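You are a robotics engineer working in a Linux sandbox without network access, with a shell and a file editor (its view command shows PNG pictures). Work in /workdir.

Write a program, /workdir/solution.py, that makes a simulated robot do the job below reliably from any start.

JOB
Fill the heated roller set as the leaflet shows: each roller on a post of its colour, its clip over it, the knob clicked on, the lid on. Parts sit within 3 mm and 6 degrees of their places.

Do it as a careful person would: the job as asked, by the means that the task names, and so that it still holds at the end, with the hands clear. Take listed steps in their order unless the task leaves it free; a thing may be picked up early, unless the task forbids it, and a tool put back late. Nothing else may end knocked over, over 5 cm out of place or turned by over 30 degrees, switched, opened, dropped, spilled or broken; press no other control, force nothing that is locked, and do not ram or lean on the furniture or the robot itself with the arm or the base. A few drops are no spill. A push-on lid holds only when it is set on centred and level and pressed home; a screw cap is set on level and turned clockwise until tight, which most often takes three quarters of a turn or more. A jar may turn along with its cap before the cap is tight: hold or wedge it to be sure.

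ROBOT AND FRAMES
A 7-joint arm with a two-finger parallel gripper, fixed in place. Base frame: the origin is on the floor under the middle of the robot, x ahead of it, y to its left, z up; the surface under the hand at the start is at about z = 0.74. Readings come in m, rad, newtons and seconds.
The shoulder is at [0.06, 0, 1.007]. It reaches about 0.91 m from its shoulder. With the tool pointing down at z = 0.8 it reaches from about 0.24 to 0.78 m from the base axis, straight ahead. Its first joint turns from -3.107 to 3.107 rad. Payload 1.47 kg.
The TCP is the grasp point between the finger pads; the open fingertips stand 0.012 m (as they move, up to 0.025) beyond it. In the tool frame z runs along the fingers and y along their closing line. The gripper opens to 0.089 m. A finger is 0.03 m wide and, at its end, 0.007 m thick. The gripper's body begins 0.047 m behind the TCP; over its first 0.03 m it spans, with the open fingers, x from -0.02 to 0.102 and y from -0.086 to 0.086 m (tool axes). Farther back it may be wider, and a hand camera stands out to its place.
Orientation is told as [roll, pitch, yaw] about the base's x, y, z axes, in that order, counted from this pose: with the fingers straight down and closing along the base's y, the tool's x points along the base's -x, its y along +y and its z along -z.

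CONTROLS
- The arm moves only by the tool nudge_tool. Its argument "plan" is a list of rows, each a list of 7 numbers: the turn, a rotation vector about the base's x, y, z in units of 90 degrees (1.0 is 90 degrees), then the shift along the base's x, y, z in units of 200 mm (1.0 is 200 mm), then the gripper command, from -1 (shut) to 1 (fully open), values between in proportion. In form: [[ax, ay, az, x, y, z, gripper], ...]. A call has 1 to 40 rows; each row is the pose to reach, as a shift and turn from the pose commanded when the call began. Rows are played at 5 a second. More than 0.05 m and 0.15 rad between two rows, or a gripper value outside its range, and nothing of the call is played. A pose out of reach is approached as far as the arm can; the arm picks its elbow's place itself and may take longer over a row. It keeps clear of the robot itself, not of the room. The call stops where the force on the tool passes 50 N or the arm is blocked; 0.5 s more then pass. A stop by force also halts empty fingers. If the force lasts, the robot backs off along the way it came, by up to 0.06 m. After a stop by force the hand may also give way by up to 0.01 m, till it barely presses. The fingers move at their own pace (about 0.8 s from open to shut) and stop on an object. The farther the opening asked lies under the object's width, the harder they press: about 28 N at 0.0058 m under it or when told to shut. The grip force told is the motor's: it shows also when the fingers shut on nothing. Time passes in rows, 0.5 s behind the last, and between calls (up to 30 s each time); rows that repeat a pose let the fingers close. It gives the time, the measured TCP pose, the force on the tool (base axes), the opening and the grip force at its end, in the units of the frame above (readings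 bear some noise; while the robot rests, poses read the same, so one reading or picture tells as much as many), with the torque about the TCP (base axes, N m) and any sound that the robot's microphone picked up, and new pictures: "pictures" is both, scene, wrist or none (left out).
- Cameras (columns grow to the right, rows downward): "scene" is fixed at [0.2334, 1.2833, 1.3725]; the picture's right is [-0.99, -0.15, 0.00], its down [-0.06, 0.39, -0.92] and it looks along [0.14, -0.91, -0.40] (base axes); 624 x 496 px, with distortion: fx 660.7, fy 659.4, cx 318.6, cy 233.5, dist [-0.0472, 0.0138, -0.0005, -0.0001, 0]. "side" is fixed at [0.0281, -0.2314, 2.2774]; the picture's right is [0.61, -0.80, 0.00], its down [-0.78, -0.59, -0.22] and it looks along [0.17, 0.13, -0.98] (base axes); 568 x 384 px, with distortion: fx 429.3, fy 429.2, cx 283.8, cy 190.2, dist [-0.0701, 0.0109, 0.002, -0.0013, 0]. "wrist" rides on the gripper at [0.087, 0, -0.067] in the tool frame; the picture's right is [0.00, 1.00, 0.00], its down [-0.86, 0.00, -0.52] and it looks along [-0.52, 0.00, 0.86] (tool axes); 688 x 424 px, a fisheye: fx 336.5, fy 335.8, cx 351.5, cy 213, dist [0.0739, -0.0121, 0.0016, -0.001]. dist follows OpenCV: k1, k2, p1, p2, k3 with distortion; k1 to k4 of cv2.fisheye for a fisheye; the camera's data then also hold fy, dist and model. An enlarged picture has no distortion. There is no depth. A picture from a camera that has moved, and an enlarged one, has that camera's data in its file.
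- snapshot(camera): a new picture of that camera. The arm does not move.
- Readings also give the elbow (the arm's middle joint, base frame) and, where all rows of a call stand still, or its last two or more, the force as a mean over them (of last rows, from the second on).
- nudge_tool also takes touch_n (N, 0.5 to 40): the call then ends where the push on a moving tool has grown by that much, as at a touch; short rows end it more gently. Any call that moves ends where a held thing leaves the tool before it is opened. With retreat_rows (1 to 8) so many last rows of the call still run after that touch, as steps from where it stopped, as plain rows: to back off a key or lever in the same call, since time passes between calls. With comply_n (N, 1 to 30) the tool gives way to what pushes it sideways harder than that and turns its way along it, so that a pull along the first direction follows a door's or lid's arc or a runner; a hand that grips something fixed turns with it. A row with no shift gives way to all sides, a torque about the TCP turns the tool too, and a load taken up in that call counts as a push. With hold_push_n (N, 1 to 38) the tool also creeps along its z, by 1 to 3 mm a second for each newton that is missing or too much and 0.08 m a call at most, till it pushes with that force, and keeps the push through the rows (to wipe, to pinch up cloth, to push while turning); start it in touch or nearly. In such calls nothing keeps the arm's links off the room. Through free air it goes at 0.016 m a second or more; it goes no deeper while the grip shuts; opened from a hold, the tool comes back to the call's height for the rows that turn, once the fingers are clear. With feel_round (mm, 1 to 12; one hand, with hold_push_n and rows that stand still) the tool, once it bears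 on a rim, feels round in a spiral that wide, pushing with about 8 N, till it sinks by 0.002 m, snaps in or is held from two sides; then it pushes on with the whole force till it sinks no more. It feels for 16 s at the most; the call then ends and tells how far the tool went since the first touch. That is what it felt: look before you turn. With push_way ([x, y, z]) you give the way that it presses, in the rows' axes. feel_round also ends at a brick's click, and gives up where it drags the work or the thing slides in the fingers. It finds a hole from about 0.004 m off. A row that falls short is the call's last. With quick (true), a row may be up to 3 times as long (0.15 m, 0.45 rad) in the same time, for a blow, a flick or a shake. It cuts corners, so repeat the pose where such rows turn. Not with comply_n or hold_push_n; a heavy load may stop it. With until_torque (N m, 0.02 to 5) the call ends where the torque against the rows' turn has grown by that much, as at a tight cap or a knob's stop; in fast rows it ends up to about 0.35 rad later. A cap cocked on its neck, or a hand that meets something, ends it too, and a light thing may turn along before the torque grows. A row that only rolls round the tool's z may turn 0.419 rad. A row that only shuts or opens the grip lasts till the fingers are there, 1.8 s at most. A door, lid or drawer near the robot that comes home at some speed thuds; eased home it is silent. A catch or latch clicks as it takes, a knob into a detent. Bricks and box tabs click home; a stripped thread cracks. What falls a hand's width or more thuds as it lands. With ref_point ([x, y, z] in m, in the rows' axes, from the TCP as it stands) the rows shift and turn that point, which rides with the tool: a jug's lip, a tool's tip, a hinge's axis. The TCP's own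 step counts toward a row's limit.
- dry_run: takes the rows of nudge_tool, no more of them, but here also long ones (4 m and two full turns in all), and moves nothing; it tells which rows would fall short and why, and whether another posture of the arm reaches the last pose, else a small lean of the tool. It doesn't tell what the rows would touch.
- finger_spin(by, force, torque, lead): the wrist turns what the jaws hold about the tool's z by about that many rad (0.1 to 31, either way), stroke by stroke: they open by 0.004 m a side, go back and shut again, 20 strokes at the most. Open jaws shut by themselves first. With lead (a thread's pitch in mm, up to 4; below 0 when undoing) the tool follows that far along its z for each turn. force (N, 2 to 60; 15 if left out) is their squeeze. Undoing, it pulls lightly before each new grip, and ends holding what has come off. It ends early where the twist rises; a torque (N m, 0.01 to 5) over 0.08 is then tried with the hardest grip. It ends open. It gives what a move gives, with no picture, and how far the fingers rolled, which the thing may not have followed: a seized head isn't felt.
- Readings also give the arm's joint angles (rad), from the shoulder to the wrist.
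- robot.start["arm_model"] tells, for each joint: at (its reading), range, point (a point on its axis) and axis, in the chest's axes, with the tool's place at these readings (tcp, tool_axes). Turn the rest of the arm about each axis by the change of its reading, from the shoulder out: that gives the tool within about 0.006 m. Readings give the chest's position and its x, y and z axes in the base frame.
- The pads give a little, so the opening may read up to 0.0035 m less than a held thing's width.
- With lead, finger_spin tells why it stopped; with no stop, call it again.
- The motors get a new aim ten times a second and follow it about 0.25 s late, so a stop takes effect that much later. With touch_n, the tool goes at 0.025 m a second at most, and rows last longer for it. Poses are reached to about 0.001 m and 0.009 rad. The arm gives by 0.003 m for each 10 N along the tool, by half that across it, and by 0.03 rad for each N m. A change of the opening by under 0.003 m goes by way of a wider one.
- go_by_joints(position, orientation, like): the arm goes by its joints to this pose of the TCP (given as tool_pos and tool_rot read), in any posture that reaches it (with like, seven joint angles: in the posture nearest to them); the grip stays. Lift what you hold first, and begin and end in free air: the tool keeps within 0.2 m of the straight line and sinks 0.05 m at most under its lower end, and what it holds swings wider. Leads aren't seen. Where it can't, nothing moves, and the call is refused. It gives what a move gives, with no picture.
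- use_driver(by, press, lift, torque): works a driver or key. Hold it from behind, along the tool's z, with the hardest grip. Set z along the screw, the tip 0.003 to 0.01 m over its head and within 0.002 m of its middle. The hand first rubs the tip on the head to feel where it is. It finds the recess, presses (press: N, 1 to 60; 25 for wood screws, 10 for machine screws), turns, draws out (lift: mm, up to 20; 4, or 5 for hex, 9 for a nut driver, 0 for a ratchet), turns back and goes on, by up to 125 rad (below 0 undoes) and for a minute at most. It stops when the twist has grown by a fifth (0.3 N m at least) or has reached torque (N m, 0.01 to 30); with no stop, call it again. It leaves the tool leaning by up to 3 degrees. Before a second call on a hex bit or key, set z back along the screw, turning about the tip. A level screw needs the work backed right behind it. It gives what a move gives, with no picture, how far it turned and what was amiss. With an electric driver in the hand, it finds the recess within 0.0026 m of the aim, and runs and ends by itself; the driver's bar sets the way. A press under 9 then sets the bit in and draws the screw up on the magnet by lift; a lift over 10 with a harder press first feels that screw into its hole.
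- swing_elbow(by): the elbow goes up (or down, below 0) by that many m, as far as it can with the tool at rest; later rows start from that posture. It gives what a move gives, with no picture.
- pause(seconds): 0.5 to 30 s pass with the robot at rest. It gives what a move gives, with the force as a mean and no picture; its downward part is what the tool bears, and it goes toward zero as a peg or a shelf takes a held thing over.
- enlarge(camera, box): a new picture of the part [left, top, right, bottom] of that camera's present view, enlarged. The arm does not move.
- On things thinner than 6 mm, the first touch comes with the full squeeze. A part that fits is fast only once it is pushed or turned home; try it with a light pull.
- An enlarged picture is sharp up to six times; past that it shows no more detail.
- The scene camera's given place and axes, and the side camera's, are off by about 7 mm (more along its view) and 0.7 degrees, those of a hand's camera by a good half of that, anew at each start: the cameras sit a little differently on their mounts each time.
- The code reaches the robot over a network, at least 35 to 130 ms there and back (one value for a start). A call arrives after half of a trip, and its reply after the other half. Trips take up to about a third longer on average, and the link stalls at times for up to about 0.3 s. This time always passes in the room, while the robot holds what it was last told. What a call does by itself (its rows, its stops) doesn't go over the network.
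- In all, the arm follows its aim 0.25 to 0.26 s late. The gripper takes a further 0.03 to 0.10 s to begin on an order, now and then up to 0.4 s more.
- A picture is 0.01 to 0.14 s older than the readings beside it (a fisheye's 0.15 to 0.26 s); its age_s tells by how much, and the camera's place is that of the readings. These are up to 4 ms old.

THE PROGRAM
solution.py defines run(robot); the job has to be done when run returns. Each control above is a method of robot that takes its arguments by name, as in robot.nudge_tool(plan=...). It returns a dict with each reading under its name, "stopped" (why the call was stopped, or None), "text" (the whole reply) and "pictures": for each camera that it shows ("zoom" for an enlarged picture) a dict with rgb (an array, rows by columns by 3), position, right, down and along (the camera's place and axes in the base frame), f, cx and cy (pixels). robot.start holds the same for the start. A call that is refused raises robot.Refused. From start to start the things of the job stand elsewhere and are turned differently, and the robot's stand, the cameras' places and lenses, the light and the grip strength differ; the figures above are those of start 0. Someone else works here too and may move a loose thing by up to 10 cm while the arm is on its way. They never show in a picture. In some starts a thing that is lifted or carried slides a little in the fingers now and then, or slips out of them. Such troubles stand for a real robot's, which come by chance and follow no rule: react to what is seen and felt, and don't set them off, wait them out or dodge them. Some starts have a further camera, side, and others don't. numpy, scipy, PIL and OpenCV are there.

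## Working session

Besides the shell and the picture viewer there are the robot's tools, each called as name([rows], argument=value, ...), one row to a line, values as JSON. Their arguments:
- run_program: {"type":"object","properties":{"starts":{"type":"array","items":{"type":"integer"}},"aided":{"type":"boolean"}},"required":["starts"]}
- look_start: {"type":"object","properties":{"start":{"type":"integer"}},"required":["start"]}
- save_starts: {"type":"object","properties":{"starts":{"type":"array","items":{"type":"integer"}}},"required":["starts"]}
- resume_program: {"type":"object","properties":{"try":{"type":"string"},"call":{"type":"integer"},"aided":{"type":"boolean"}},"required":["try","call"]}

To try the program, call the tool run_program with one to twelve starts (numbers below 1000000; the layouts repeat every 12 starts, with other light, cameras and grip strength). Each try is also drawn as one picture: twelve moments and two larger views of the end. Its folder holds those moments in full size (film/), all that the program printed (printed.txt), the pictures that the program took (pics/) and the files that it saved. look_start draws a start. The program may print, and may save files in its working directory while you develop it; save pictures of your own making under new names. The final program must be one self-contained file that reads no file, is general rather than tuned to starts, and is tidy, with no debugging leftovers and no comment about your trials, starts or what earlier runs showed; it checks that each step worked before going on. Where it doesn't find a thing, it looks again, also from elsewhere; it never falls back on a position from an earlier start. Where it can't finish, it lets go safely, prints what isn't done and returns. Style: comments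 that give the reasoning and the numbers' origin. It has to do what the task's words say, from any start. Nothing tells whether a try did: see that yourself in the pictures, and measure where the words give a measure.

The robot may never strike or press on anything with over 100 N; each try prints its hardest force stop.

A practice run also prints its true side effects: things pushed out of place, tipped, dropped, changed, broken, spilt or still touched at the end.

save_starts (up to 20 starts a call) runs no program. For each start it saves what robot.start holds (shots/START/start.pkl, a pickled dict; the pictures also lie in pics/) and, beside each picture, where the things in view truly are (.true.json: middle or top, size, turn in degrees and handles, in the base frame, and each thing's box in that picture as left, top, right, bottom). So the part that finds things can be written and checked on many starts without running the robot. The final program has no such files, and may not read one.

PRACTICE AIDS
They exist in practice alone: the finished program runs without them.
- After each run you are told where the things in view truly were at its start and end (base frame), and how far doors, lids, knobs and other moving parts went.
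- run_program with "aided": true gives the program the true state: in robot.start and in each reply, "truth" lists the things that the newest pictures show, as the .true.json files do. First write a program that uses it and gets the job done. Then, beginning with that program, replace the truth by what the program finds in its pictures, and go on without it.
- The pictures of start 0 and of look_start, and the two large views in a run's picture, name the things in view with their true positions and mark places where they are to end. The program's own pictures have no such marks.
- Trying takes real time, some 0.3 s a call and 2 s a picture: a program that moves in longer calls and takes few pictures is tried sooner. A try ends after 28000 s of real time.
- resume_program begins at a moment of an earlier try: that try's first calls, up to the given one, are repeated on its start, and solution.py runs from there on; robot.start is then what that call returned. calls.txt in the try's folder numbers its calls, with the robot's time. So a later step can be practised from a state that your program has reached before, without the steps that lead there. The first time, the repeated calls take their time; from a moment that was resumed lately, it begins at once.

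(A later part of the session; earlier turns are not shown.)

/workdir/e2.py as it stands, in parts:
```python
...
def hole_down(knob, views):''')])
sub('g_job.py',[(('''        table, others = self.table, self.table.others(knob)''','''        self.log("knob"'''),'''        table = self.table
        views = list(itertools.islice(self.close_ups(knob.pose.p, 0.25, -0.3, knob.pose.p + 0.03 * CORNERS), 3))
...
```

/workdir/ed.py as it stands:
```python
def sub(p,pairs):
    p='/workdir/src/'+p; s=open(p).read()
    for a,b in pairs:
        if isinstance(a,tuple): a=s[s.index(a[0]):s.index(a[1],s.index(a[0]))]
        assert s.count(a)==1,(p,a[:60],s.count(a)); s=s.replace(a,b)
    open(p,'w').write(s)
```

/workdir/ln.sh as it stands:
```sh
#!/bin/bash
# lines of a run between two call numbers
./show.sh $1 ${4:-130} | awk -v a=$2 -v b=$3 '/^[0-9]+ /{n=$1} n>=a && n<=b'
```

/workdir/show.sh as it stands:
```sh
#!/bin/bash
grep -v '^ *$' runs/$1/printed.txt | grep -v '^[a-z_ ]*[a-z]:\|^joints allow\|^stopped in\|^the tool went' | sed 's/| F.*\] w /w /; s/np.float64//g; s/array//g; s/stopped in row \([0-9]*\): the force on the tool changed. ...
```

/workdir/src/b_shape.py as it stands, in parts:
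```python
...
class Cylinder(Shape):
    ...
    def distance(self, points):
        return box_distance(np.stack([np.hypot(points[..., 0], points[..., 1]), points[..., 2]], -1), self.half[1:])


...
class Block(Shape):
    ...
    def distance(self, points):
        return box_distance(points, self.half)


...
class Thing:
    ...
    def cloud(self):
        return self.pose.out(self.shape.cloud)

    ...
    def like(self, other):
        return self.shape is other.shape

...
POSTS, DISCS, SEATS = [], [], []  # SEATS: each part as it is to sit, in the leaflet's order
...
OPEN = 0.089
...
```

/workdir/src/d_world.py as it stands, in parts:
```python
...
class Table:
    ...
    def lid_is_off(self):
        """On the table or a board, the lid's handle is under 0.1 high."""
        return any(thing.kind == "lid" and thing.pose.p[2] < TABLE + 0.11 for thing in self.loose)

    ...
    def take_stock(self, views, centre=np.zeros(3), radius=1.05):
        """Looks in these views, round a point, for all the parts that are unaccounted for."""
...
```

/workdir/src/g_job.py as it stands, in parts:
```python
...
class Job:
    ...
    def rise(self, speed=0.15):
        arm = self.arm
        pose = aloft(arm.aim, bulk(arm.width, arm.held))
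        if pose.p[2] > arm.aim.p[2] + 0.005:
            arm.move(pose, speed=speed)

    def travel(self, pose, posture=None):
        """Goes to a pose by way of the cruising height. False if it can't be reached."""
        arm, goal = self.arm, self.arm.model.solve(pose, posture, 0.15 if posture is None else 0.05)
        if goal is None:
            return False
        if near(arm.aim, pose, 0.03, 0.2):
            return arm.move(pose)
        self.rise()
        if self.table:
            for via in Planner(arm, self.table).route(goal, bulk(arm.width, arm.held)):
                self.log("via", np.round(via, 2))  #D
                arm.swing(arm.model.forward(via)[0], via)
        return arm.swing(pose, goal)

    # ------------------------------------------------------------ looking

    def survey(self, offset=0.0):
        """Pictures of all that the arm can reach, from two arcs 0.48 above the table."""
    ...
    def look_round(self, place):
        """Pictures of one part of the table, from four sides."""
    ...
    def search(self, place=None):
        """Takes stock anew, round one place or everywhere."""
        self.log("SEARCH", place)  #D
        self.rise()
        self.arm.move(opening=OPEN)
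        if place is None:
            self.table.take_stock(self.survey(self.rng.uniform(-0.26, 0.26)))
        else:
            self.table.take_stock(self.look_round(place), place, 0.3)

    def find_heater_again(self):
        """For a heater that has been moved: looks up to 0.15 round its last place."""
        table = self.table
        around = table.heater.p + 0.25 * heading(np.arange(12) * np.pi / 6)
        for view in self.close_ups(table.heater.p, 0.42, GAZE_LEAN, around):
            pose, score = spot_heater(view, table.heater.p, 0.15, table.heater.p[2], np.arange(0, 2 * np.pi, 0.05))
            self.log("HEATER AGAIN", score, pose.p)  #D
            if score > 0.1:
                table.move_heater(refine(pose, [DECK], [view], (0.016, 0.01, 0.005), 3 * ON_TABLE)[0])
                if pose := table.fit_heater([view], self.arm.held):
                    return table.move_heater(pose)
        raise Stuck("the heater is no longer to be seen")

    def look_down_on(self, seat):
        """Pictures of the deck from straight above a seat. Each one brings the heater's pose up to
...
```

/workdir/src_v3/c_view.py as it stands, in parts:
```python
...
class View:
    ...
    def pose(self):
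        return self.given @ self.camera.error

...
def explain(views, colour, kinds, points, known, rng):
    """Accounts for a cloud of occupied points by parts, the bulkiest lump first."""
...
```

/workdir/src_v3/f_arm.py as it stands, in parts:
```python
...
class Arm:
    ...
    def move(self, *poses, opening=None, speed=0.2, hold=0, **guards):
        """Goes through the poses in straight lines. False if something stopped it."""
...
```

```bash
cd /workdir && sed -n '/^class Thing/,$p' src/b_shape.py; sed -n '/^def explain/,/^def /p' src/c_view.py
```

```text
class Thing:
    """A shape of some colour at some place."""

    def __init__(self, kind, colour, shape, pose):
        self.kind, self.colour, self.shape, self.pose = kind, colour, shape, pose
        self.match = 0.0
        self.relief = None

    def __str__(self):
        return self.kind if self.colour == "dark" else f"{self.colour} {self.kind}"

    def at(self, pose):
        return Thing(self.kind, self.colour, self.shape, pose)

    def found_at(self, pose):
        """The same, but a round thing keeps its spin, which no picture can tell."""
        return self.at(Pose(axes_from(pose.R[:, 2], self.pose.R[:, 1]), pose.p) if self.kind in ("roller", "knob") else pose)

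    def end_over_end(self):
        return self.at(self.pose @ Pose(END_OVER_END))

    def hits(self, eye, rays):
        return self.shape.hits(self.pose.into(eye), rays @ self.pose.R)

    def distance(self, points):
        return self.shape.distance(self.pose.into(points))

    def cloud(self):
        return self.pose.out(self.shape.cloud)

    def whole(self):
        """The lid is known by its handle; its clear box hangs under that."""
        return [self, LID_BOX.at(self.pose @ LID_BOX.pose)] if self.kind == "lid" else [self]

    def overlaps(self, others):
        """Whether it reaches farther into one of these than an error of its place would explain."""
        return any(other.distance(self.cloud()).min() < -0.008 for other in others)

    def like(self, other):
        return self.shape is other.shape

    def tilt(self):
        return angle_between(self.pose.R[:, 2], UP)


# The set's measures (m), taken from calibrated close-ups and from the gripper's opening on the parts.
TABLE = 0.74
BOARD = 0.008  # the thickness of the boards that some parts stand on
COLOURS = ("purple", "teal", "pink")  # large, medium, small: the leaflet's order
ROLLER_RADIUS = dict(purple=0.018, teal=0.015, pink=0.012)
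SHAPES = {("knob", "dark"): Cylinder(0.015, 0.018, bevel=0.0006),
          ("lid", "dark"): Block((0.07, 0.015, 0.025), corner=0.005, bevel=0.0006)}  # known by its handle
for _colour, _radius in ROLLER_RADIUS.items():
    SHAPES["roller", _colour] = Spool(_radius, 0.062, bevel=0.0008)
    SHAPES["clip", _colour] = Shell(_radius + 0.0008, 0.056)
LID_BOX = Thing("lid box", "clear", Hood((0.184, 0.150, 0.078), 0.002), Pose(p=(0, 0, -0.052)))
LEAFLET = Block((0.44, 0.315, 0.01), spacing=0.02)  # an A3 card, and 0.01 to each side for doubt

# The heater's frame: origin at the foot of the middle post, x along the rows, y away from the panel.
DECK_HEIGHT = 0.048
ROW_Y = dict(purple=0.051, teal=0.0, pink=-0.045)
COLUMN_X = (-0.06, 0.0, 0.06)
POST_RADIUS = dict(purple=0.008, teal=0.006, pink=0.0045)
POST_LENGTH = 0.054
PANEL_Z = -0.008
SHAFT = Thing("shaft", "steel", Cylinder(0.003, 0.01), Pose(p=(0.055, -0.097, PANEL_Z + 0.005)))
DECK = Thing("deck", "slate", Block((0.177, 0.143, -PANEL_Z), 0.004, 0.0006), Pose(p=(0, 0.0062, PANEL_Z / 2)))
BODY = Thing("body", "white", Block((0.204, 0.214, 0.04), 0.018), Pose(p=(0, -0.017, PANEL_Z - 0.02)))
POSTS, DISCS, SEATS = [], [], []  # SEATS: each part as it is to sit, in the leaflet's order
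for _colour in COLOURS:
    for _kind in ("roller", "clip"):
        _shape = SHAPES[_kind, _colour]
        SEATS += [Thing(_kind, _colour, _shape, Pose(p=(x, ROW_Y[_colour], _shape.half[2]))) for x in COLUMN_X]
    for _x in COLUMN_X:
        POSTS.append(Thing("post", "steel", Cylinder(POST_RADIUS[_colour], POST_LENGTH),
                           Pose(p=(_x, ROW_Y[_colour], POST_LENGTH / 2))))
        DISCS.append(Thing("disc", _colour, Cylinder(ROLLER_RADIUS[_colour] - 0.002, 0.0002),
                           Pose(p=(_x, ROW_Y[_colour], 0.0002))))
SEATS.append(Thing("knob", "dark", SHAPES["knob", "dark"],
                   Pose(p=(*SHAFT.pose.p[:2], PANEL_Z + SHAPES["knob", "dark"].half[2]))))
SEATS.append(Thing("lid", "dark", SHAPES["lid", "dark"],
                   Pose(p=(*DECK.pose.p[:2], PANEL_Z + LID_BOX.shape.half[2] - LID_BOX.pose.p[2]))))


OPEN = 0.089
FINGER_BOXES = 10  # so many of the hand's boxes, the first ones, are its fingers


def hand_boxes(opening):
    """Centres and half sizes of boxes round the hand (tool frame), read off side views of it. The
    fingers swing on links, so they stand farther out the more they are shut."""
    tip, y = fingertip(opening), opening / 2
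    elbow_y = np.interp(opening, [0.011, 0.049, 0.089], [0.058, 0.074, 0.087])
    elbow_z = np.interp(opening, [0.011, 0.049, 0.089], [-0.040, -0.046, -0.060])
    middle_y = (y + 0.017 + elbow_y) / 2
    sided = [(-0.016, 0.016, y, y + 0.007, tip - 0.040, tip),  # pad
             (-0.008, 0.008, y, y + 0.014, tip - 0.040, tip - 0.007),  # its backing
             (-0.015, 0.015, y, y + 0.018, tip - 0.075, tip - 0.039),  # knuckle
             (-0.008, 0.008, y, middle_y, -0.09, tip - 0.048),  # links
             (-0.008, 0.008, y, elbow_y, -0.09, elbow_z + 0.006)]
    spans = sided + [(a, b, -d, -c, e, f) for a, b, c, d, e, f in sided]
    spans += [(-0.028, 0.028, -0.053, 0.053, -0.085, -0.047),  # body
              (-0.038, 0.038, -0.053, 0.053, -0.150, -0.085),
              (-0.057, -0.03, -0.015, 0.015, -0.123, -0.080),  # box on its back
              (0.075, 0.113, -0.016, 0.016, -0.102, -0.064),  # camera
              (0.03, 0.085, -0.008, 0.008, -0.135, -0.090),  # its stalk
              (-0.046, 0.046, -0.055, 0.055, -0.290, -0.150)]  # wrist
    spans = np.array(spans).reshape(-1, 3, 2)
    return spans.mean(2), np.diff(spans, axis=2)[..., 0] / 2


def fingertip(opening):
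    return float(np.interp(opening, [0.0, 0.025, 0.037, 0.049, 0.07, 0.089],
                           [0.0235, 0.025, 0.0246, 0.0235, 0.019, 0.012]))


CORNERS = np.array([[x, y, z] for x in (-1, 1) for y in (-1, 1) for z in (-1, 1)], float)
def explain(views, colour, kinds, points, known, rng):
    """Accounts for a cloud of occupied points by parts, the bulkiest lump first."""
    found = []
    for thing in known:
        points = points[thing.distance(points) > 0.008]
    for _ in range(16):
        if not len(points):
            break
        bulk = cKDTree(points).query_ball_point(points, 0.02, return_length=True)
        if bulk.max() < 8:
            break
        apart = np.linalg.norm(points - points[bulk.argmax()], axis=1)
        place = points[apart < 0.035].mean(0)
        thing = recognise(best_views(views, place), colour, kinds, place, known + found, rng)
        keep = apart > 0.02
        if thing.match > 0.3 and not thing.overlaps(known + found):
            found.append(thing)
            keep = (apart > 0.01) & (thing.distance(points) > 0.008)
        points = points[keep]
    return found


def fit_knob(knob, views, others, rng):
```

```bash
cd /workdir && python - <<'E'
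from ed import sub
sub('b_shape.py',[('''        """Whether it reaches farther into one of these than an error of its place would explain."""
        return any(other.distance(self.cloud()).min() < -0.008 for other in others)
''','''        """Whether it is one of these over again, or reaches farther into one than an error of its
        place would explain."""
        return any(self.like(other) and np.linalg.norm(other.pose.p - self.pose.p) < 0.012
                   or other.distance(self.cloud()).min() < -0.008 for other in others)
''')])
sub('g_job.py',[('''        if place is None:
            self.table.take_stock(self.survey(self.rng.uniform(-0.26, 0.26)))
        else:
            self.table.take_stock(self.look_round(place), place, 0.3)
''','''        if place is None:
            return self.table.take_stock(self.survey(self.rng.uniform(-0.26, 0.26)))
        if np.linalg.norm((place - self.table.heater.p)[:2]) < 0.16:  # what went wrong there may have shifted the heater
            next(self.look_down_on(SEATS[-1]), None)
        return self.table.take_stock(self.look_round(place), place, 0.3)
''')])
E
./build.sh src/x4.py; cat src/f_arm.py
```

```text
# ---------------------------------------------------------------- the arm

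GAZE_LEAN = 0.43  # a line of sight this far off the fingers' direction passes well clear of them
GAZE = np.array([-np.sin(GAZE_LEAN), 0, np.cos(GAZE_LEAN)])


class Dropped(Exception):
    """The held part has left the fingers."""


class Arm:
    """Moves the hand and takes its pictures."""

    def __init__(self, robot):
        self.robot, self.reply = robot, robot.start
        self.model = Kinematics(robot.start)
        self.aim, self.opening = self.tool, OPEN
        self.held = None  # what is in the hand, in the tool's frame
        self.sounds, self.at_rest = "", True
        self.lens = robot.start["pictures"]["wrist"]
        self.camera = Camera(self.lens, self.tool)

    @property
    def tool(self):
        return Pose(Rotation.from_euler("xyz", self.reply["tool_rot"]).as_matrix() @ TOOL_ZERO, self.reply["tool_pos"])

    @property
    def joints(self):
        return np.array(self.reply["joint angles"])

    @property
    def width(self):
        return self.reply["grip_width"]

    @property
    def clicked(self):
        """The knob snaps as it takes hold, and pops if it comes off again."""
        return self.sounds.rfind("snap") > self.sounds.rfind("pop")

    def _take_in(self, reply, aim):
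        """Notes a move's outcome. Without an aim, or after a stop, the next move counts from where the tool is."""
        self.reply, self.at_rest = reply, False
        self.aim = self.tool if aim is None or reply["stopped"] else aim
        self.sounds += str(reply.get("heard") or "")
        if self.held and (self.width < 0.006 or "left the tool" in str(reply["stopped"])):
            raise Dropped

    def move(self, *poses, opening=None, speed=0.2, hold=0, **guards):
        """Goes through the poses in straight lines. False if something stopped it."""
        self.opening = self.opening if opening is None else float(np.clip(opening, 0, OPEN))
        path = [self.aim]
        for pose in poses:
            start = path[-1]
            shift, twist = pose.p - start.p, rotvec_of(pose.R @ start.R.T)
            count = int(max(np.linalg.norm(shift) / (0.2 * speed), np.linalg.norm(twist) / 0.14)) + 1
            path += [Pose(turn(twist * s) @ start.R, start.p + shift * s) for s in np.arange(1, count + 1) / count]
        path = (path[1:] or path) + path[-1:] * hold
        for first in range(0, len(path), 40):
            stretch = path[first:first + 40]
            plan = [np.r_[rotvec_of(pose.R @ self.aim.R.T) / (np.pi / 2), (pose.p - self.aim.p) / 0.2,
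                          2 * self.opening / OPEN - 1].tolist() for pose in stretch]
            reply = self.robot.nudge_tool(plan=plan, **guards)
            arrived = not reply["stopped"] and "out of reach" not in reply["text"]
            self._take_in(reply, stretch[-1] if arrived and "hold_push_n" not in guards else None)
            if not arrived:
                return False
        return True

    def swing(self, pose, goal):
        """Turns all joints evenly to `goal`, the posture for this pose, in hops that are nearly straight."""
        start = self.joints
        hops = int(np.abs((goal - start) / [1.0, 1.2, 2.0, 1.5, 1.5, 1.5, 3.2]).max()) + 1
        for hop in range(hops):
            postures = [start + (goal - start) * (hop + s) / hops for s in np.linspace(0.125, 1, 8)]
            poses = [self.model.forward(joints)[0] for joints in postures]
            if hop == hops - 1:
                poses[-1] = pose
            if not self._go_by_joints(poses[-1], postures[-1]):
                if not self.move(*poses) or np.abs(self.joints - postures[-1]).max() > 0.15:
                    self._go_by_joints(poses[-1], postures[-1])
        self.rest()
        return near(self.tool, pose, 0.01, 0.05)

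    def _go_by_joints(self, pose, joints):
        try:
            reply = self.robot.go_by_joints(
                position=pose.p.tolist(), like=joints.tolist(),
                orientation=Rotation.from_matrix(pose.R @ TOOL_ZERO).as_euler("xyz").tolist())
        except self.robot.Refused:
            return False
        self._take_in(reply, pose)
        return True

    def rest(self):
        """The arm lags by 0.25 s and then creeps in, and a picture is up to 0.26 s old."""
        if not self.at_rest:
            self._take_in(self.robot.pause(seconds=0.8), self.aim)
            self.at_rest = True

    def overview(self):
        self.rest()
        return View(self.robot.snapshot(camera="wrist")["pictures"]["wrist"], self.camera, self.width)

    def close_up(self, points):
        """An enlarged picture of a square that takes in these points, as far as they are in view."""
        self.rest()
        plain = View(self.lens, self.camera, self.width)
        plain.given = self.tool @ self.camera.mount
        size = np.array([plain.width, plain.height])
        pixels = np.clip(plain.project(points), 0, size)
        half = int(np.clip(np.ptp(pixels, axis=0).max() / 2, 60, plain.height // 2))
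        middle = np.clip((pixels.min(0) + pixels.max(0)) / 2, half, size - half).astype(int)
        reply = self.robot.enlarge(camera="wrist", box=np.r_[middle - half, middle + half].tolist())
        return View(reply["pictures"]["zoom"], self.camera, self.width)

    def viewpoint(self, point, distance, yaw, lean):
        """The tool's pose from which the camera sees a point at this distance."""
        R = tool_axes(yaw, lean)
        return Pose(R, point - R @ (self.camera.mount.p + distance * GAZE))
```

```bash
cd /workdir && python - <<'E'
from ed import sub
sub('g_job.py',[('''        self.rise()
        self.arm.move(opening=OPEN)
        if place is None:
            return self.table.take_stock(self.survey(self.rng.uniform(-0.26, 0.26)))
        if np.linalg.norm((place - self.table.heater.p)[:2]) < 0.16:  # what went wrong there may have shifted the heater
            next(self.look_down_on(SEATS[-1]), None)
        return self.table.take_stock(self.look_round(place), place, 0.3)
''','''        table = self.table
        self.rise()
        self.arm.move(opening=OPEN)
        if place is None:
            return table.take_stock(self.survey(self.rng.uniform(-0.26, 0.26)))
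        if np.linalg.norm((place - table.heater.p)[:2]) < 0.16 and table.lid_is_off():
            next(self.look_down_on(SEATS[-1]), None)  # a mishap so near the heater may have shifted it
        return table.take_stock(self.look_round(place), place, 0.3)
''')])
E
./build.sh src/x4.py
```

```text
(no output)
```

run_program(starts=[10,12,13,14,15,16], aided=true)

```text
start 10: the program ran to its end; ended at 2085 s after 1481 calls; force stops 0; side effects: hr small clip1 on the floor; hr medium2 on the floor; picture: runs/041_start10/film.png
truly, at the start (base frame, m): roller heater middle [0.487, -0.1, 0.79], turned -88.0 degrees; small heated roller middle [0.32, 0.307, 0.779], turned -120.0 degrees; small roller clip middle [0.398, -0.6, 0.768], turned -41.0 degrees; small heated roller middle [0.334, 0.403, 0.771], turned 74.0 degrees; small roller clip middle [0.406, -0.509, 0.776], turned 99.0 degrees; small heated roller middle [0.286, -0.004, 0.771], turned 70.0 degrees; small roller clip middle [0.437, -0.234, 0.752], turned -10.0 degrees; medium heated roller middle [0.436, 0.435, 0.771], turned 96.0 degrees; medium roller clip middle [0.493, -0.241, 0.768], turned -5.0 degrees; medium heated roller middle [0.419, 0.193, 0.779], turned 101.0 degrees; medium roller clip middle [0.339, -0.077, 0.768], turned 164.0 degrees; medium heated roller middle [0.262, 0.218, 0.771], turned -77.0 degrees; medium roller clip middle [0.418, -0.367, 0.776], turned 27.0 degrees; large heated roller middle [0.31, 0.088, 0.779], turned -41.0 degrees; large roller clip middle [0.578, 0.293, 0.776], turned 118.0 degrees; large heated roller middle [0.488, 0.221, 0.779], turned -174.0 degrees
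truly, at the end (base frame, m): roller heater middle [0.487, -0.1, 0.79], turned -88.0 degrees; small heated roller middle [0.461, -0.16, 0.819], turned -147.0 degrees; small roller clip middle [0.461, -0.1, 0.816], turned -90.0 degrees; small heated roller middle [0.459, -0.101, 0.819], turned 39.0 degrees; small roller clip middle [-0.028, -0.669, 0.012], turned -60.0 degrees; small heated roller middle [0.457, -0.04, 0.819], turned -140.0 degrees; small roller clip middle [0.461, -0.04, 0.816], turned 92.0 degrees; medium heated roller middle [0.502, -0.039, 0.819], turned -2.0 degrees; medium roller clip middle [0.588, -0.221, 0.755], turned 119.0 degrees; medium heated roller middle [0.504, -0.099, 0.819], turned 25.0 degrees; medium roller clip middle [0.506, -0.039, 0.816], turned 92.0 degrees; medium heated roller middle [0.422, 0.297, 0.015], turned 110.0 degrees; medium roller clip middle [0.509, -0.099, 0.816], turned -88.0 degrees; large heated roller middle [0.556, -0.158, 0.819], turned -28.0 degrees; large roller clip middle [0.559, -0.157, 0.816], turned -88.0 degrees; large heated roller middle [0.553, -0.038, 0.819], turned -114.0 degrees

start 12: the program ran to its end; ended at 1971 s after 1332 calls; force stops 0; side effects: hr medium1 on the floor; picture: runs/041_start12/film.png
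truly, at the start (base frame, m): roller heater middle [0.393, -0.057, 0.79], turned 65.0 degrees; small heated roller middle [0.314, 0.38, 0.779], turned -59.0 degrees; small roller clip middle [0.251, -0.304, 0.768], turned 120.0 degrees; small heated roller middle [0.413, 0.221, 0.779], turned -169.0 degrees; small roller clip middle [0.368, -0.4, 0.776], turned -20.0 degrees; small heated roller middle [0.306, 0.184, 0.779], turned 97.0 degrees; small roller clip middle [0.647, -0.186, 0.752], turned -30.0 degrees; medium heated roller middle [0.71, 0.309, 0.771], turned -179.0 degrees; medium roller clip middle [0.447, -0.399, 0.776], turned -48.0 degrees; medium heated roller middle [0.274, 0.079, 0.754], turned -35.0 degrees; medium roller clip middle [0.457, -0.594, 0.768], turned -84.0 degrees; medium heated roller middle [0.482, 0.237, 0.779], turned 17.0 degrees; medium roller clip middle [0.346, -0.53, 0.768], turned -176.0 degrees; large heated roller middle [0.613, 0.28, 0.779], turned 70.0 degrees; large roller clip middle [0.458, 0.475, 0.768], turned -28.0 degrees; large heated roller middle [0.541, 0.451, 0.757], turned 179.0 degrees
truly, at the end (base frame, m): roller heater middle [0.393, -0.057, 0.79], turned 65.0 degrees; small heated roller middle [0.443, -0.014, 0.819], turned -106.0 degrees; small roller clip middle [0.414, -0.067, 0.816], turned 65.0 degrees; small heated roller middle [0.394, -0.123, 0.819], turned -158.0 degrees; small roller clip middle [0.44, -0.013, 0.816], turned -114.0 degrees; small heated roller middle [0.418, -0.069, 0.819], turned 115.0 degrees; small roller clip middle [0.392, -0.122, 0.816], turned -114.0 degrees; medium heated roller middle [0.378, -0.051, 0.819], turned 125.0 degrees; medium roller clip middle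 [0.251, -0.22, 0.754], turned -90.0 degrees; medium heated roller middle [0.351, 0.01, 0.015], turned 101.0 degrees; medium roller clip middle [0.398, 0.006, 0.816], turned -115.0 degrees; medium heated roller middle [0.402, 0.004, 0.819], turned 120.0 degrees; medium roller clip middle [0.375, -0.05, 0.816], turned 72.0 degrees; large heated roller middle [0.331, -0.028, 0.819], turned 35.0 degrees; large roller clip middle [0.304, -0.081, 0.816], turned 65.0 degrees; large heated roller middle [0.306, -0.083, 0.819], turned 158.0 degrees

start 13: the program ran to its end; ended at 2200 s after 1343 calls; force stops 0; side effects: hr small clip2 on the floor; hr large clip0 on the floor; picture: runs/041_start13/film.png
truly, at the start (base frame, m): roller heater middle [0.432, 0.305, 0.79], turned -38.0 degrees; small heated roller middle [0.106, 0.636, 0.771], turned 128.0 degrees; small roller clip middle [0.615, 0.002, 0.776], turned 124.0 degrees; small heated roller middle [0.11, 0.454, 0.779], turned 24.0 degrees; small roller clip middle [0.549, 0.218, 0.752], turned 49.0 degrees; small heated roller middle [0.075, 0.39, 0.771], turned -108.0 degrees; small roller clip middle [0.457, -0.01, 0.768], turned 142.0 degrees; medium heated roller middle [0.229, 0.494, 0.779], turned 129.0 degrees; medium roller clip middle [0.808, -0.029, 0.755], turned -153.0 degrees; medium heated roller middle [-0.022, 0.559, 0.771], turned 84.0 degrees; medium roller clip middle [0.396, 0.078, 0.768], turned 142.0 degrees; medium heated roller middle [0.096, 0.694, 0.771], turned -66.0 degrees; medium roller clip middle [0.686, -0.139, 0.755], turned -83.0 degrees; large heated roller middle [0.345, 0.553, 0.779], turned 42.0 degrees; large roller clip middle [0.227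, 0.26, 0.757], turned -132.0 degrees; large heated roller middle [0.244, 0.648, 0.779], turned 174.0 degrees
truly, at the end (base frame, m): roller heater middle [0.528, 0.022, 0.807], turned -36.0 degrees; small heated roller middle [0.106, 0.636, 0.771], turned 128.0 degrees; small roller clip middle [0.652, -0.077, 0.76], turned -179.0 degrees; small heated roller middle [0.11, 0.454, 0.779], turned 24.0 degrees; small roller clip middle [0.55, 0.217, 0.752], turned 48.0 degrees; small heated roller middle [0.075, 0.39, 0.771], turned -108.0 degrees; small roller clip middle [0.238, -0.098, 0.012], turned -36.0 degrees; medium heated roller middle [0.36, 0.38, 0.755], turned -109.0 degrees; medium roller clip middle [0.88, -0.068, 0.755], turned -160.0 degrees; medium heated roller middle [0.164, 0.297, 0.759], turned -39.0 degrees; medium roller clip middle [0.396, 0.078, 0.768], turned 142.0 degrees; medium heated roller middle [0.255, 0.453, 0.779], turned -111.0 degrees; medium roller clip middle [0.686, -0.139, 0.755], turned -83.0 degrees; large heated roller middle [0.566, 0.079, 0.835], turned 113.0 degrees; large heated roller middle [0.613, 0.043, 0.842], turned 116.0 degrees; large roller clip middle [0.522, 0.077, 0.818], turned 100.0 degrees

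start 14: the program ran to its end; ended at 1732 s after 1212 calls; force stops 0; side effects: none; picture: runs/041_start14/film.png
truly, at the start (base frame, m): roller heater middle [0.493, -0.049, 0.79], turned -91.0 degrees; small heated roller middle [0.282, 0.228, 0.771], turned -74.0 degrees; small roller clip middle [0.268, -0.335, 0.768], turned -25.0 degrees; small heated roller middle [0.265, 0.016, 0.771], turned 20.0 degrees; small roller clip middle [0.33, -0.444, 0.776], turned -152.0 degrees; small heated roller middle [0.488, 0.445, 0.771], turned -153.0 degrees; small roller clip middle [0.485, -0.56, 0.752], turned 173.0 degrees; medium heated roller middle [0.665, 0.303, 0.754], turned -86.0 degrees; medium roller clip middle [0.303, -0.095, 0.768], turned 56.0 degrees; medium heated roller middle [0.668, 0.235, 0.771], turned -40.0 degrees; medium roller clip middle [0.273, -0.428, 0.768], turned 89.0 degrees; medium heated roller middle [0.587, 0.08, 0.772], turned 141.0 degrees; medium roller clip middle [0.572, -0.233, 0.776], turned -113.0 degrees; large heated roller middle [0.721, 0.309, 0.771], turned 12.0 degrees; large roller clip middle [0.422, 0.084, 0.772], turned 154.0 degrees; large heated roller middle [0.305, 0.445, 0.771], turned -93.0 degrees
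truly, at the end (base frame, m): roller heater middle [0.493, -0.049, 0.79], turned -91.0 degrees; small roller clip middle [0.466, -0.111, 0.816], turned -101.0 degrees; small heated roller middle [0.464, -0.109, 0.819], turned 29.0 degrees; small roller clip middle [0.466, -0.047, 0.816], turned -91.0 degrees; small heated roller middle [0.464, -0.048, 0.819], turned 166.0 degrees; small roller clip middle [0.485, -0.56, 0.752], turned 173.0 degrees; medium heated roller middle [0.508, -0.11, 0.819], turned 29.0 degrees; medium roller clip middle [0.513, -0.049, 0.816], turned -92.0 degrees; medium heated roller middle [0.51, -0.049, 0.819], turned -45.0 degrees; medium roller clip middle [0.514, 0.012, 0.816], turned 88.0 degrees; medium heated roller middle [0.511, 0.011, 0.819], turned -44.0 degrees; medium roller clip middle [0.51, -0.109, 0.816], turned 103.0 degrees; large heated roller middle [0.56, -0.11, 0.819], turned 3.0 degrees; large roller clip middle [0.565, 0.01, 0.816], turned -91.0 degrees; large heated roller middle [0.562, 0.01, 0.819], turned -1.0 degrees; large roller clip middle [0.564, -0.051, 0.816], turned -91.0 degrees

start 15: the program ran to its end; ended at 5066 s after 3175 calls; force stops 0; side effects: none; picture: runs/041_start15/film.png
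truly, at the start (base frame, m): roller heater middle [0.523, 0.347, 0.79], turned 36.0 degrees; small heated roller middle [0.285, 0.644, 0.779], turned -136.0 degrees; small roller clip middle [0.368, 0.215, 0.768], turned -64.0 degrees; small heated roller middle [0.284, 0.259, 0.771], turned -40.0 degrees; small roller clip middle [0.729, -0.075, 0.776], turned -163.0 degrees; small heated roller middle [0.179, 0.757, 0.771], turned 121.0 degrees; small roller clip middle [0.787, -0.085, 0.752], turned -144.0 degrees; medium heated roller middle [0.187, 0.424, 0.779], turned 41.0 degrees; medium roller clip middle [0.622, 0.026, 0.776], turned 149.0 degrees; medium heated roller middle [0.369, 0.706, 0.754], turned -46.0 degrees; medium roller clip middle [0.309, 0.307, 0.768], turned 88.0 degrees; medium heated roller middle [0.033, 0.619, 0.771], turned 175.0 degrees; medium roller clip middle [0.492, 0.158, 0.768], turned 162.0 degrees; large heated roller middle [0.307, 0.414, 0.779], turned 47.0 degrees; large roller clip middle [0.414, 0.629, 0.768], turned -163.0 degrees; large heated roller middle [0.132, 0.532, 0.779], turned 175.0 degrees
truly, at the end (base frame, m): roller heater middle [0.523, 0.345, 0.79], turned 37.0 degrees; small heated roller middle [0.588, 0.358, 0.819], turned -99.0 degrees; small roller clip middle [0.54, 0.323, 0.816], turned 37.0 degrees; small heated roller middle [0.492, 0.286, 0.819], turned 24.0 degrees; small roller clip middle [0.491, 0.288, 0.816], turned -138.0 degrees; small heated roller middle [0.54, 0.322, 0.819], turned 141.0 degrees; small roller clip middle [0.587, 0.359, 0.816], turned 36.0 degrees; medium heated roller middle [0.183, 0.111, 0.06], turned -36.0 degrees; medium roller clip middle [0.559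, 0.397, 0.816], turned -143.0 degrees; medium heated roller middle [0.513, 0.358, 0.819], turned -97.0 degrees; medium roller clip middle [0.36, 0.415, 0.759], turned 60.0 degrees; medium heated roller middle [0.561, 0.395, 0.819], turned -36.0 degrees; medium roller clip middle [0.511, 0.361, 0.816], turned -142.0 degrees; large heated roller middle [0.53, 0.436, 0.819], turned 96.0 degrees; large roller clip middle [0.529, 0.439, 0.816], turned 37.0 degrees; large heated roller middle [0.483, 0.399, 0.819], turned -166.0 degrees

start 16: the program ran to its end; ended at 1944 s after 1427 calls; force stops 0; side effects: hr small0 on the floor; hr small2 on the floor; hr medium0 on the floor; picture: runs/041_start16/film.png
truly, at the start (base frame, m): roller heater middle [0.521, 0.313, 0.79], turned 42.0 degrees; small heated roller middle [0.389, 0.216, 0.771], turned 132.0 degrees; small roller clip middle [0.91, -0.062, 0.768], turned -117.0 degrees; small heated roller middle [0.211, 0.659, 0.771], turned -110.0 degrees; small roller clip middle [0.827, -0.148, 0.768], turned -63.0 degrees; small heated roller middle [0.267, 0.37, 0.779], turned 164.0 degrees; small roller clip middle [0.619, 0.152, 0.776], turned 150.0 degrees; medium heated roller middle [0.107, 0.583, 0.771], turned 72.0 degrees; medium roller clip middle [0.717, 0.175, 0.776], turned -103.0 degrees; medium heated roller middle [0.548, 0.508, 0.771], turned -145.0 degrees; medium roller clip middle [0.477, 0.143, 0.768], turned 62.0 degrees; medium heated roller middle [0.196, 0.598, 0.779], turned -146.0 degrees; medium roller clip middle [0.67, 0.108, 0.776], turned -164.0 degrees; large heated roller middle [0.276, 0.523, 0.779], turned -72.0 degrees; large roller clip middle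 [0.476, 0.675, 0.768], turned -106.0 degrees; large heated roller middle [0.368, 0.643, 0.779], turned -78.0 degrees
truly, at the end (base frame, m): roller heater middle [0.519, 0.31, 0.79], turned 42.0 degrees; small roller clip middle [0.91, -0.062, 0.768], turned -117.0 degrees; small heated roller middle [0.537, 0.289, 0.819], turned -154.0 degrees; small roller clip middle [0.827, -0.148, 0.768], turned -63.0 degrees; small heated roller middle [0.213, 0.319, 0.012], turned 137.0 degrees; small roller clip middle [0.535, 0.292, 0.816], turned 41.0 degrees; medium heated roller middle [0.337, -0.01, 0.015], turned 28.0 degrees; medium roller clip middle [0.507, 0.325, 0.816], turned 41.0 degrees; medium heated roller middle [0.551, 0.363, 0.819], turned -107.0 degrees; medium roller clip middle [0.548, 0.366, 0.816], turned 41.0 degrees; medium heated roller middle [0.508, 0.323, 0.819], turned 180.0 degrees; medium roller clip middle [0.201, 0.51, 0.776], turned 90.0 degrees; large heated roller middle [0.474, 0.361, 0.819], turned -135.0 degrees; large roller clip middle [0.517, 0.403, 0.816], turned -137.0 degrees; large heated roller middle [0.518, 0.401, 0.819], turned -15.0 degrees; large roller clip middle [0.472, 0.365, 0.816], turned 29.0 degrees
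```

```bash
cd /workdir; python st.py 041; ./show.sh 041_start13 150 | sed -n '24,150p'
```

```text
== runs/041_start10
13 falls; easy: 0.05 0.12 0.05 0.30 0.04 0.16 0.12 0.24 0.36
157 purple roller  d0.03 sp+p+p d0.53 sp
469 teal roller  d0.40 sp+SSS [630 teal roller wasn't found] Sp
955 pink clip  d0.42 sp++pp+SSS [1184 pink clip wasn't found] Sppfp
1276 lid  d0.10 sSSS [1440 lid wasn't found] S
== runs/041_start12
13 falls; easy: 0.10 0.07 0.07 0.09 0.52 0.04 0.44 0.11 0.08 0.12 0.04
383 teal roller  d0.12 sp+p+SSS [574 teal roller wasn't found] Sp
969 pink clip  d0.12 spp+++Rpsppp
== runs/041_start13
62 109.7 look [-0.2 -0.3 -0.2] [ 0. -0. -0.] 0.93 w 0.052 
63 112.0 down [-0.1 -1.  -0.4] w 0.052 
64 113.3 shut [ 0.  -0.9 -0. ] 0.036 w 0.0361 
65 115.0 landing ((0.07), (0.0), ([0.475, 0.359, 0.819])) w 0.0361 
   heater [0.15 0.2 ] -0.0 1.0
69 119.3 in hand [ 0.7  0.8 -1.1] [-0.  -0.4  0. ] 0.93 w 0.0361 
70 125.0 lowered [ 0.1 -0.8  0.3]  w 0.0361 TOUCH
   heater [ 0.31 -0.03] 0.0 1.0
77 133.3 inspected purple roller 0.0 True w 0.0883 
77 133.3 PICK purple roller [0.358 0.132 0.772] tilt 0 hand 0 cost 0.36 0.052 w 0.0883 
82 144.9 look [-0.8 -0.8 -1.3] [ 0. -0. -0.] 0.92 w 0.0515 
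83 147.4 down [-0.1 -0.6 -0.1] w 0.0515 
84 148.6 shut [-0.3 -0.7 -0.1] 0.036 w 0.0357 
85 150.3 landing ((0.23), (-0.06), ([0.428, 0.396, 0.819])) w 0.0357 
87 153.3 LETTING FALL purple roller w 0.0357 
88 154.3 DROPPED [0.422 0.37  0.947]  w 0.0477 
   heater [ 0.08 -0.04] -0.4 0.92
   heater [-0.15  0.22] 0.4 0.92
97 166.5 inspected purple roller -0.06 False w 0.0887 
   heater [ 0.18 -0.12] -0.5 0.86
   heater [-0.49 -0.19] 0.1 0.81
103 174.0 inspected purple roller 0.06 False w 0.0887 
103 174.0 SEARCH [0.422  0.3699 0.9473] w 0.0887 
   heater [-0.2  -0.13] 0.1 0.94
   saw purple roller [0.4297 0.339  0.8182] 0 0.88 1
119 194.2 PICK purple roller [0.43  0.339 0.818] tilt 0 hand 0 cost 1.0 0.052 w 0.0887 
124 202.8 look [-0.2 -0.4  0.4] [-0.  0. -0.] 0.85 w 0.0519 
125 205.2 down [ 0.3  0.  -0.6] w 0.0519 
126 206.9 shut [-1.3 -3.1 -0.5] 0.036 w 0.0351 
127 208.4 landing ((0.21), (-0.06), ([0.428, 0.396, 0.819])) w 0.0351 
   heater [0.64 1.13] -1.3 1.0
131 211.0 in hand [-1.3  0.7 -0.2] [ 0.  -0.3 -0. ] 0.78 w 0.0351 
132 216.8 lowered [ 0.9 -0.2  0.1]  w 0.0351 TOUCH
   heater [0.58 0.83] -0.4 0.99
139 224.9 inspected purple roller -0.06 True w 0.0885 
139 224.9 PICK purple roller [0.244 0.649 0.778] tilt 0 hand 0 cost 0.37 0.052 w 0.0885 
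144 235.5 look [-0.  -0.7 -0.5] [-0.  0.  0.] 0.89 w 0.0516 
145 237.9 down [-0.4 -0.1  1. ] w 0.0516 
146 239.1 shut [-0.4 -0.4  0.7] 0.036 w 0.0356 
147 240.9 landing ((0.23), (0.06), ([0.523, 0.322, 0.819])) w 0.0356 
   heater [0.45 0.19] -0.3 1.0
151 244.1 in hand [ 0.9  0.8 -1.9] [-0. -1. -0.] 0.46 w 0.0356 
152 249.9 lowered [ 0.3 -1.2  1.1]  w 0.0356 TOUCH
   heater [ 0.09 -0.09] -0.2 1.0
159 258.0 inspected purple roller 0.06 True w 0.0886 
159 258.0 PICK purple clip [0.201 0.597 0.776] tilt 0 hand 0 cost 1.0 0.058 w 0.0886 
164 268.4 look [ 1.1  0.2 -0.2] [ 0.  -0.  -0.3] 0.79 w 0.0581 
165 271.0 down [-0.1 -0.5  0.2] w 0.0581 
166 272.3 shut [-0.  -0.6  0.4] 0.0416 w 0.0413 
167 273.9 landing ((0.83), (0.0), ([0.476, 0.359, 0.816])) w 0.0413 
169 276.9 LETTING FALL purple clip w 0.0413 
170 278.5 DROPPED [0.462 0.369 0.936]  w 0.0532 
   heater [-0.3   0.26] 1.2 0.87
   ring [-0.2  7.9  1.4  0.8 -3.7] -38.1 106
   heater [ 0.23 -0.  ] -1.1 0.87
   ring [-8.1  0.2  1.5  3.6 -0.6] 130.7 99
   heater [-0.13 -0.32] -0.2 0.87
   ring [-0.1  7.5  1.2  1.4 -3.6] -32.7 90
186 298.6 inspected purple clip -0.06 False w 0.0885 
   heater [0.34 0.31] -0.0 0.88
   ring [-0.1  7.3  1.4 -3.4 -1.5] -150.5 92
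   heater [-0.13  0.16] 0.2 0.9
   ring [-6.1  0.2  1.6 -1.6 -3.1] 58.5 88
   heater [-0.38 -0.06] -0.2 0.89
   ring [-5.9  0.1  1.4 -1.7 -3.2] 60.6 92
198 311.6 inspected purple clip 0.0 False w 0.0885 
   heater [ 0.2 -0.2] 0.0 0.87
   ring [-0.2  0.1 -2.2 -0.5  0.3] 44.2 117
   heater [0.44 0.19] -0.5 0.9
   ring [-0.2  0.2 -2.2 -0.2  0.6] 29.3 117
   heater [-0.3  -0.23] 0.5 0.86
   ring [-0.1  0.1 -2.2 -0.1  0.2] 18.8 88
210 324.7 inspected purple clip 0.06 False w 0.0885 
210 324.7 SEARCH [0.4623 0.3693 0.9356] w 0.0885 
   heater [ 0.06 -0.53] 0.3 0.93
   saw purple clip [0.4339 0.3535 0.837 ] 84 0.79 1
226 345.4 NO GRASP purple clip w 0.0885 
226 345.4 ROUGH 2.8 w 0.0885 
226 345.4 PICK purple clip [0.434 0.354 0.837] tilt 84 hand 15 cost 2.82 0.07 w 0.0885 
231 355.8 look [ 0.1 -0.2  0.2] [-3.6  0.6  0.3] 0.85 w 0.0705 
232 357.9 down [-0.4  0.5 -0.1] w 0.0705 
233 359.9 shut [-0.8  0.1 -0.3] 0.0582 w 0.0115 
234 361.6 SEARCH [0.43387116 0.35352356 0.83696562] w 0.0696 
   heater [-0.06  0.52] -0.2 0.94
   saw purple clip [0.4305 0.3581 0.8076] 90 0.64 1
251 380.1 NO GRASP purple clip w 0.089 
251 380.1 ROUGH 3.8 w 0.089 
251 380.1 PICK purple clip [0.43  0.358 0.808] tilt 90 hand 0 cost 3.84 0.053 w 0.089 
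256 392.2 look [0.5 0.5 0.6] [1.5 0.5 0.3] 0.62 w 0.0528 
257 394.5 down [-0.2 -0.1  0.3] w 0.0528 
258 395.9 shut [-1.7 -0.2 -2.2] 0.0405 w 0.0318 
259 397.5 landing None w 0.0236 
259 397.5 ANYHOW w 0.0236 
261 400.6 DROPPED [0.533 0.066 0.925] thud w 0.0 
262 401.8 SEARCH [0.5334 0.0664 0.9252] w 0.0458 
   gone pink clip [ 0.459 -0.007  0.77 ] 2.602231502532959 259.39776849746704
   gone pink clip [0.618 0.004 0.778] 0.0 119.0
   saw purple roller [0.6131 0.0436 0.841 ] 6 0.94 0
   saw purple roller [0.5171 0.1153 0.8278] 5 0.72 0
   saw purple roller [0.566  0.0797 0.8341] 0 0.41 0
   saw pink clip [ 0.6523 -0.0763  0.7634] 89 0.9 2
275 415.3 PICK purple clip [0.376 0.65  0.769] tilt 0 hand 15 cost 1.13 0.058 w 0.0889 
281 430.8   anew 0.48 0.49 [ 0.5 -0.2 -0.2] w 0.0581 
281 430.8 look [ 0.4 -0.2 -0.3] [ 0.  -0.  -0.8] 0.48 w 0.0581 
282 433.3 down [-0.6 -0.7 -0.3] w 0.0581 
283 435.1 shut [-0.5 -0.7 -0.2] 0.0416 w 0.0413 
284 436.7 landing ((0.91), (0.0), ([0.476, 0.359, 0.816])) w 0.0413 
   heater [-0.   -0.03] 0.1 0.0
   heater [0.   0.05] -0.1 0.0
293 446.1 HEATER AGAIN 3.9330586787400534e-07 [0.45597339 0.25286186 0.78779194] w 0.0413 
296 452.4 HEATER AGAIN 3.839943758521258e-07 [0.54597339 0.25886186 0.78779194] w 0.0413 
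300 461.7 HEATER AGAIN 0.004989339504390955 [0.30897339 0.43286186 0.78779194] w 0.0413 
303 469.6 HEATER AGAIN 0.00453153345733881 [0.43797339 0.16886186 0.78779194] w 0.0413 
306 476.6 HEATER AGAIN 3.183233445724909e-07 [0.56397339 0.17486186 0.78779194] w 0.0413 
309 482.7 HEATER AGAIN 0.0046561541967093945 [0.32097339 0.46886186 0.78779194] w 0.0413 
309 482.7 GIVEN UP the heater is no longer to be seen w 0.0413 
309 482.7 SEARCH None w 0.0413 
   gone teal clip [ 0.808 -0.028  0.758] 0.0 454.0
   gone lid [0.697 0.125 0.839] 0.0 329.0
   gone knob [ 0.568 -0.062  0.756] 152.04505681991577 333.95494318008423
   saw purple roller [0.6132 0.0435 0.8415] 6 0.91 0
   saw purple roller [0.5663 0.0793 0.8355] 6 0.67 0
   saw purple clip [0.5221 0.0754 0.8227] 85 0.65 2
   saw purple clip [0.4748 0.1561 0.761 ] 89 0.59 1
   saw purple roller [0.5177 0.1147 0.8325] 0 0.45 0
   saw lid [0.7807 0.0455 0.8386] 0 0.65 1
349 531.9 PICK purple clip [0.229 0.262 0.761] tilt 90 hand 60 cost 3.94 0.058 w 0.089 Traceback (most recent call last):
  File "/workdir/st.py", line 20, in <module>
    elif 'GIVEN UP' in l: e[1]+=' [%s %s] '%(l.split()[0],l.split('UP a ')[1].split(' |')[0])
                                                          ~~~~~~~~~~~~~~~~^^^
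IndexError: list index out of range
```

```bash
cd /workdir && grep -E '^(12[4-7]|23[1-4]|25[6-9]|26[0-2]) ' runs/041_start13/printed.txt | cut -c1-200; echo; for r in runs/03[9]_* runs/04[01]_*; do grep -E ' landing ' $r/printed.txt | sed 's/.*| F \[//; s/\].*//' ; done | awk -F, '{print $3}' | sort -n | uniq -c | awk '{printf "%s:%s ", $2, $1}'
```

```text
124 202.8 look [-0.2 -0.4  0.4] [-0.  0. -0.] 0.85 | F [0.6, -0.7, 0.0] w 0.0519 
125 205.2 down [ 0.3  0.  -0.6] | F [-0.1, 0.2, 0.4] w 0.0519 
126 206.9 shut [-1.3 -3.1 -0.5] 0.036 | F [-4.7, -7.1, 2.9] w 0.0351 
127 208.4 landing (np.float64(0.21), np.float64(-0.06), array([0.428, 0.396, 0.819])) | F [0.3, -1.2, -0.7] w 0.0351 
231 355.8 look [ 0.1 -0.2  0.2] [-3.6  0.6  0.3] 0.85 | F [0.2, 0.1, 0.1] w 0.0705 
232 357.9 down [-0.4  0.5 -0.1] | F [0.1, 0.0, -0.1] w 0.0705 
233 359.9 shut [-0.8  0.1 -0.3] 0.0582 | F [0.4, 1.0, -0.8] w 0.0115 
234 361.6 SEARCH [0.43387116 0.35352356 0.83696562] | F [-0.3, -0.6, -0.2] w 0.0696 
256 392.2 look [0.5 0.5 0.6] [1.5 0.5 0.3] 0.62 | F [0.8, -0.2, 0.8] w 0.0528 
257 394.5 down [-0.2 -0.1  0.3] | F [-0.2, -0.2, -0.3] w 0.0528 
258 395.9 shut [-1.7 -0.2 -2.2] 0.0405 | F [-2.1, 0.2, -0.5] w 0.0318 
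259 397.5 landing None | F [-0.9, 0.3, -12.7] w 0.0236 
259 397.5 ANYHOW | F [-0.9, 0.3, -12.7] w 0.0236 
261 400.6 DROPPED [0.533 0.066 0.925] thud | F [-0.2, -0.1, -0.1] w 0.0 
262 401.8 SEARCH [0.5334 0.0664 0.9252] | F [1.1, 0.2, -0.7] w 0.0458 

-12.7:1 -3.4:3 -3.3:1 -3.2:1 -3.1:2 -3.0:1 -2.9:1 -2.8:4 -2.6:1 -2.4:3 -2.3:3 -2.2:1 -2.1:1 -2.0:3 -1.9:3 -1.8:4 -1.7:4 -1.6:9 -1.5:9 -1.4:14 -1.3:11 -1.2:25 -1.1:23 -1.0:30 -0.9:43 -0.8:40 -0.7:66 -0.6:60 -0.5:67 -0.4:81 -0.3:69 -0.2:72 -0.1:67 0.0:61 0.1:60 0.2:64 0.3:46 0.4:27 0.5:30 0.6:14 0.7:16 0.8:11 0.9:4 1.0:2 1.1:4 1.2:4 1.3:2 1.4:1 1.5:2 1.9:1 
```

```bash
cd /workdir && sed -i "s/l.split('UP a ')\[1\]/l.split('UP ')[1]/" st.py && python st.py 041 | sed -n '/start14/,$p'
```

```text
== runs/041_start14
12 falls; easy: 0.08 0.11 0.05 0.18 0.08 0.03 0.13 0.36 0.14 0.08
224 purple clip  d0.05 s(p+)x4pp
802 pink roller  d0.11 spp+SSS [997 a pink roller wasn't found] Sp+p+p
== runs/041_start15
30 falls; easy: 0.09 0.13 0.16 0.43 0.06 0.21 0.35 0.00 0.03 0.08 0.06 0.11 0.00 0.14 0.19 0.24 0.12 0.05 0.11 0.13 0.07
340 purple clip  d0.14 spf++p+p+p
615 teal clip  d0.01 sRps(Np)x4(Rp)x5ppsp+p+p
856 purple clip  d0.23 sp+ppp+p+p
973 teal roller  d0.06 sSSS [1127 a teal roller wasn't found] Sp
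1364 pink roller  d0.05 s(Np)x8p(p+)x4p
1736 teal clip  d0.03 sNpNpRpRppp+ppp
2258 pink clip  d0.02 s(Np)x4RpRpRps(Rp)x5asp+p
2545 teal roller  d0.03 s(p+)x4p
2680 pink roller  d0.02 sRpRpRpasp+p
== runs/041_start16
11 falls; easy: 0.30 0.35 0.08 0.06 0.25 0.48 0.06 0.13 0.42
514 teal roller  d0.06 sSSS [667 a teal roller wasn't found] Sp+p
819 pink roller  d0.25 sp+SSS [987 a pink roller wasn't found] (S)x4 [1161 a pink roller wasn't found] Sp+p
```

```bash
cd /workdir && grep -c 'LETTING FALL lid' runs/039_*/printed.txt runs/04[01]_*/printed.txt; ./ln.sh 041_start10 1262 1340 150 | head -40; ls runs/041_start10/film; ls runs/041_start10/pics | grep zoom.png | sort -n | tail -6
```

```text
runs/039_start0/printed.txt:1
runs/039_start1/printed.txt:1
runs/039_start2/printed.txt:0
runs/039_start3/printed.txt:0
runs/039_start4/printed.txt:1
runs/039_start5/printed.txt:0
runs/040_start10/printed.txt:1
runs/040_start11/printed.txt:0
runs/040_start6/printed.txt:1
runs/040_start7/printed.txt:1
runs/040_start8/printed.txt:1
runs/040_start9/printed.txt:0
runs/041_start10/printed.txt:1
runs/041_start12/printed.txt:1
runs/041_start13/printed.txt:0
runs/041_start14/printed.txt:1
runs/041_start15/printed.txt:1
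runs/041_start16/printed.txt:1
1262 1794.4 in hand [-3.  -0.1  2.1] [ 0.  -0.8 -0. ] 0.95 w 0.0302 
1263 1799.5 lowered [-0.3 -0.1  5.8] thudthudthud w 0.0302 TOUCH
1264 1801.4 felt [-0.4  0.5 -0.3] thudthudsnap w 0.0302 stopped in row 6: it sank and bears again, or is held from two sides; the commanded pose is no
1266 1803.9 PICK lid [ 0.587 -0.445  0.838] tilt 0 hand 15 cost 1.49 0.031 w 0.0348 
1271 1810.6 look [2.1 1.  0.5] [-0.5  0.8 -0.1] 0.69 w 0.031 
1272 1812.7 down [-0.1 -0.3 -1. ] w 0.031 
1273 1813.8 shut [-0.1 -0.3 -0.9] 0.015 w 0.0159 
1274 1815.4 landing ((0.11), (0.0), ([ 0.51 , -0.099,  0.871])) w 0.0159 
1276 1818.5 LETTING FALL lid w 0.0159 
1277 1819.5 DROPPED [ 0.531 -0.198  0.996] thudsnap w 0.0276 
   fallen lid [74, 103, 55, 45, 57, 63, 68, 40, 140, 51] 0.21 [ 685.  -193.4  803.1] [ 0.38 -0.37  0.85]
1293 1842.9 SEARCH [ 0.5313 -0.1976  0.996 ] w 0.0886 
   fallen lid [79, 99, 55, 78, 113, 66, 64, 108, 93, 32] 0.26 [ 595.6 -145.2  888.1] [-0.18 -0.73  0.66]
1319 1885.4 SEARCH None w 0.0886 
00_0s.png
01_58s.png
02_119s.png
03_213s.png
04_327s.png
05_505s.png
06_728s.png
07_896s.png
08_1103s.png
09_1434s.png
10_1766s.png
11_2085s.png
1356_zoom.png
1359_zoom.png
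1376_zoom.png
1379_zoom.png
1382_zoom.png
1386_zoom.png
```

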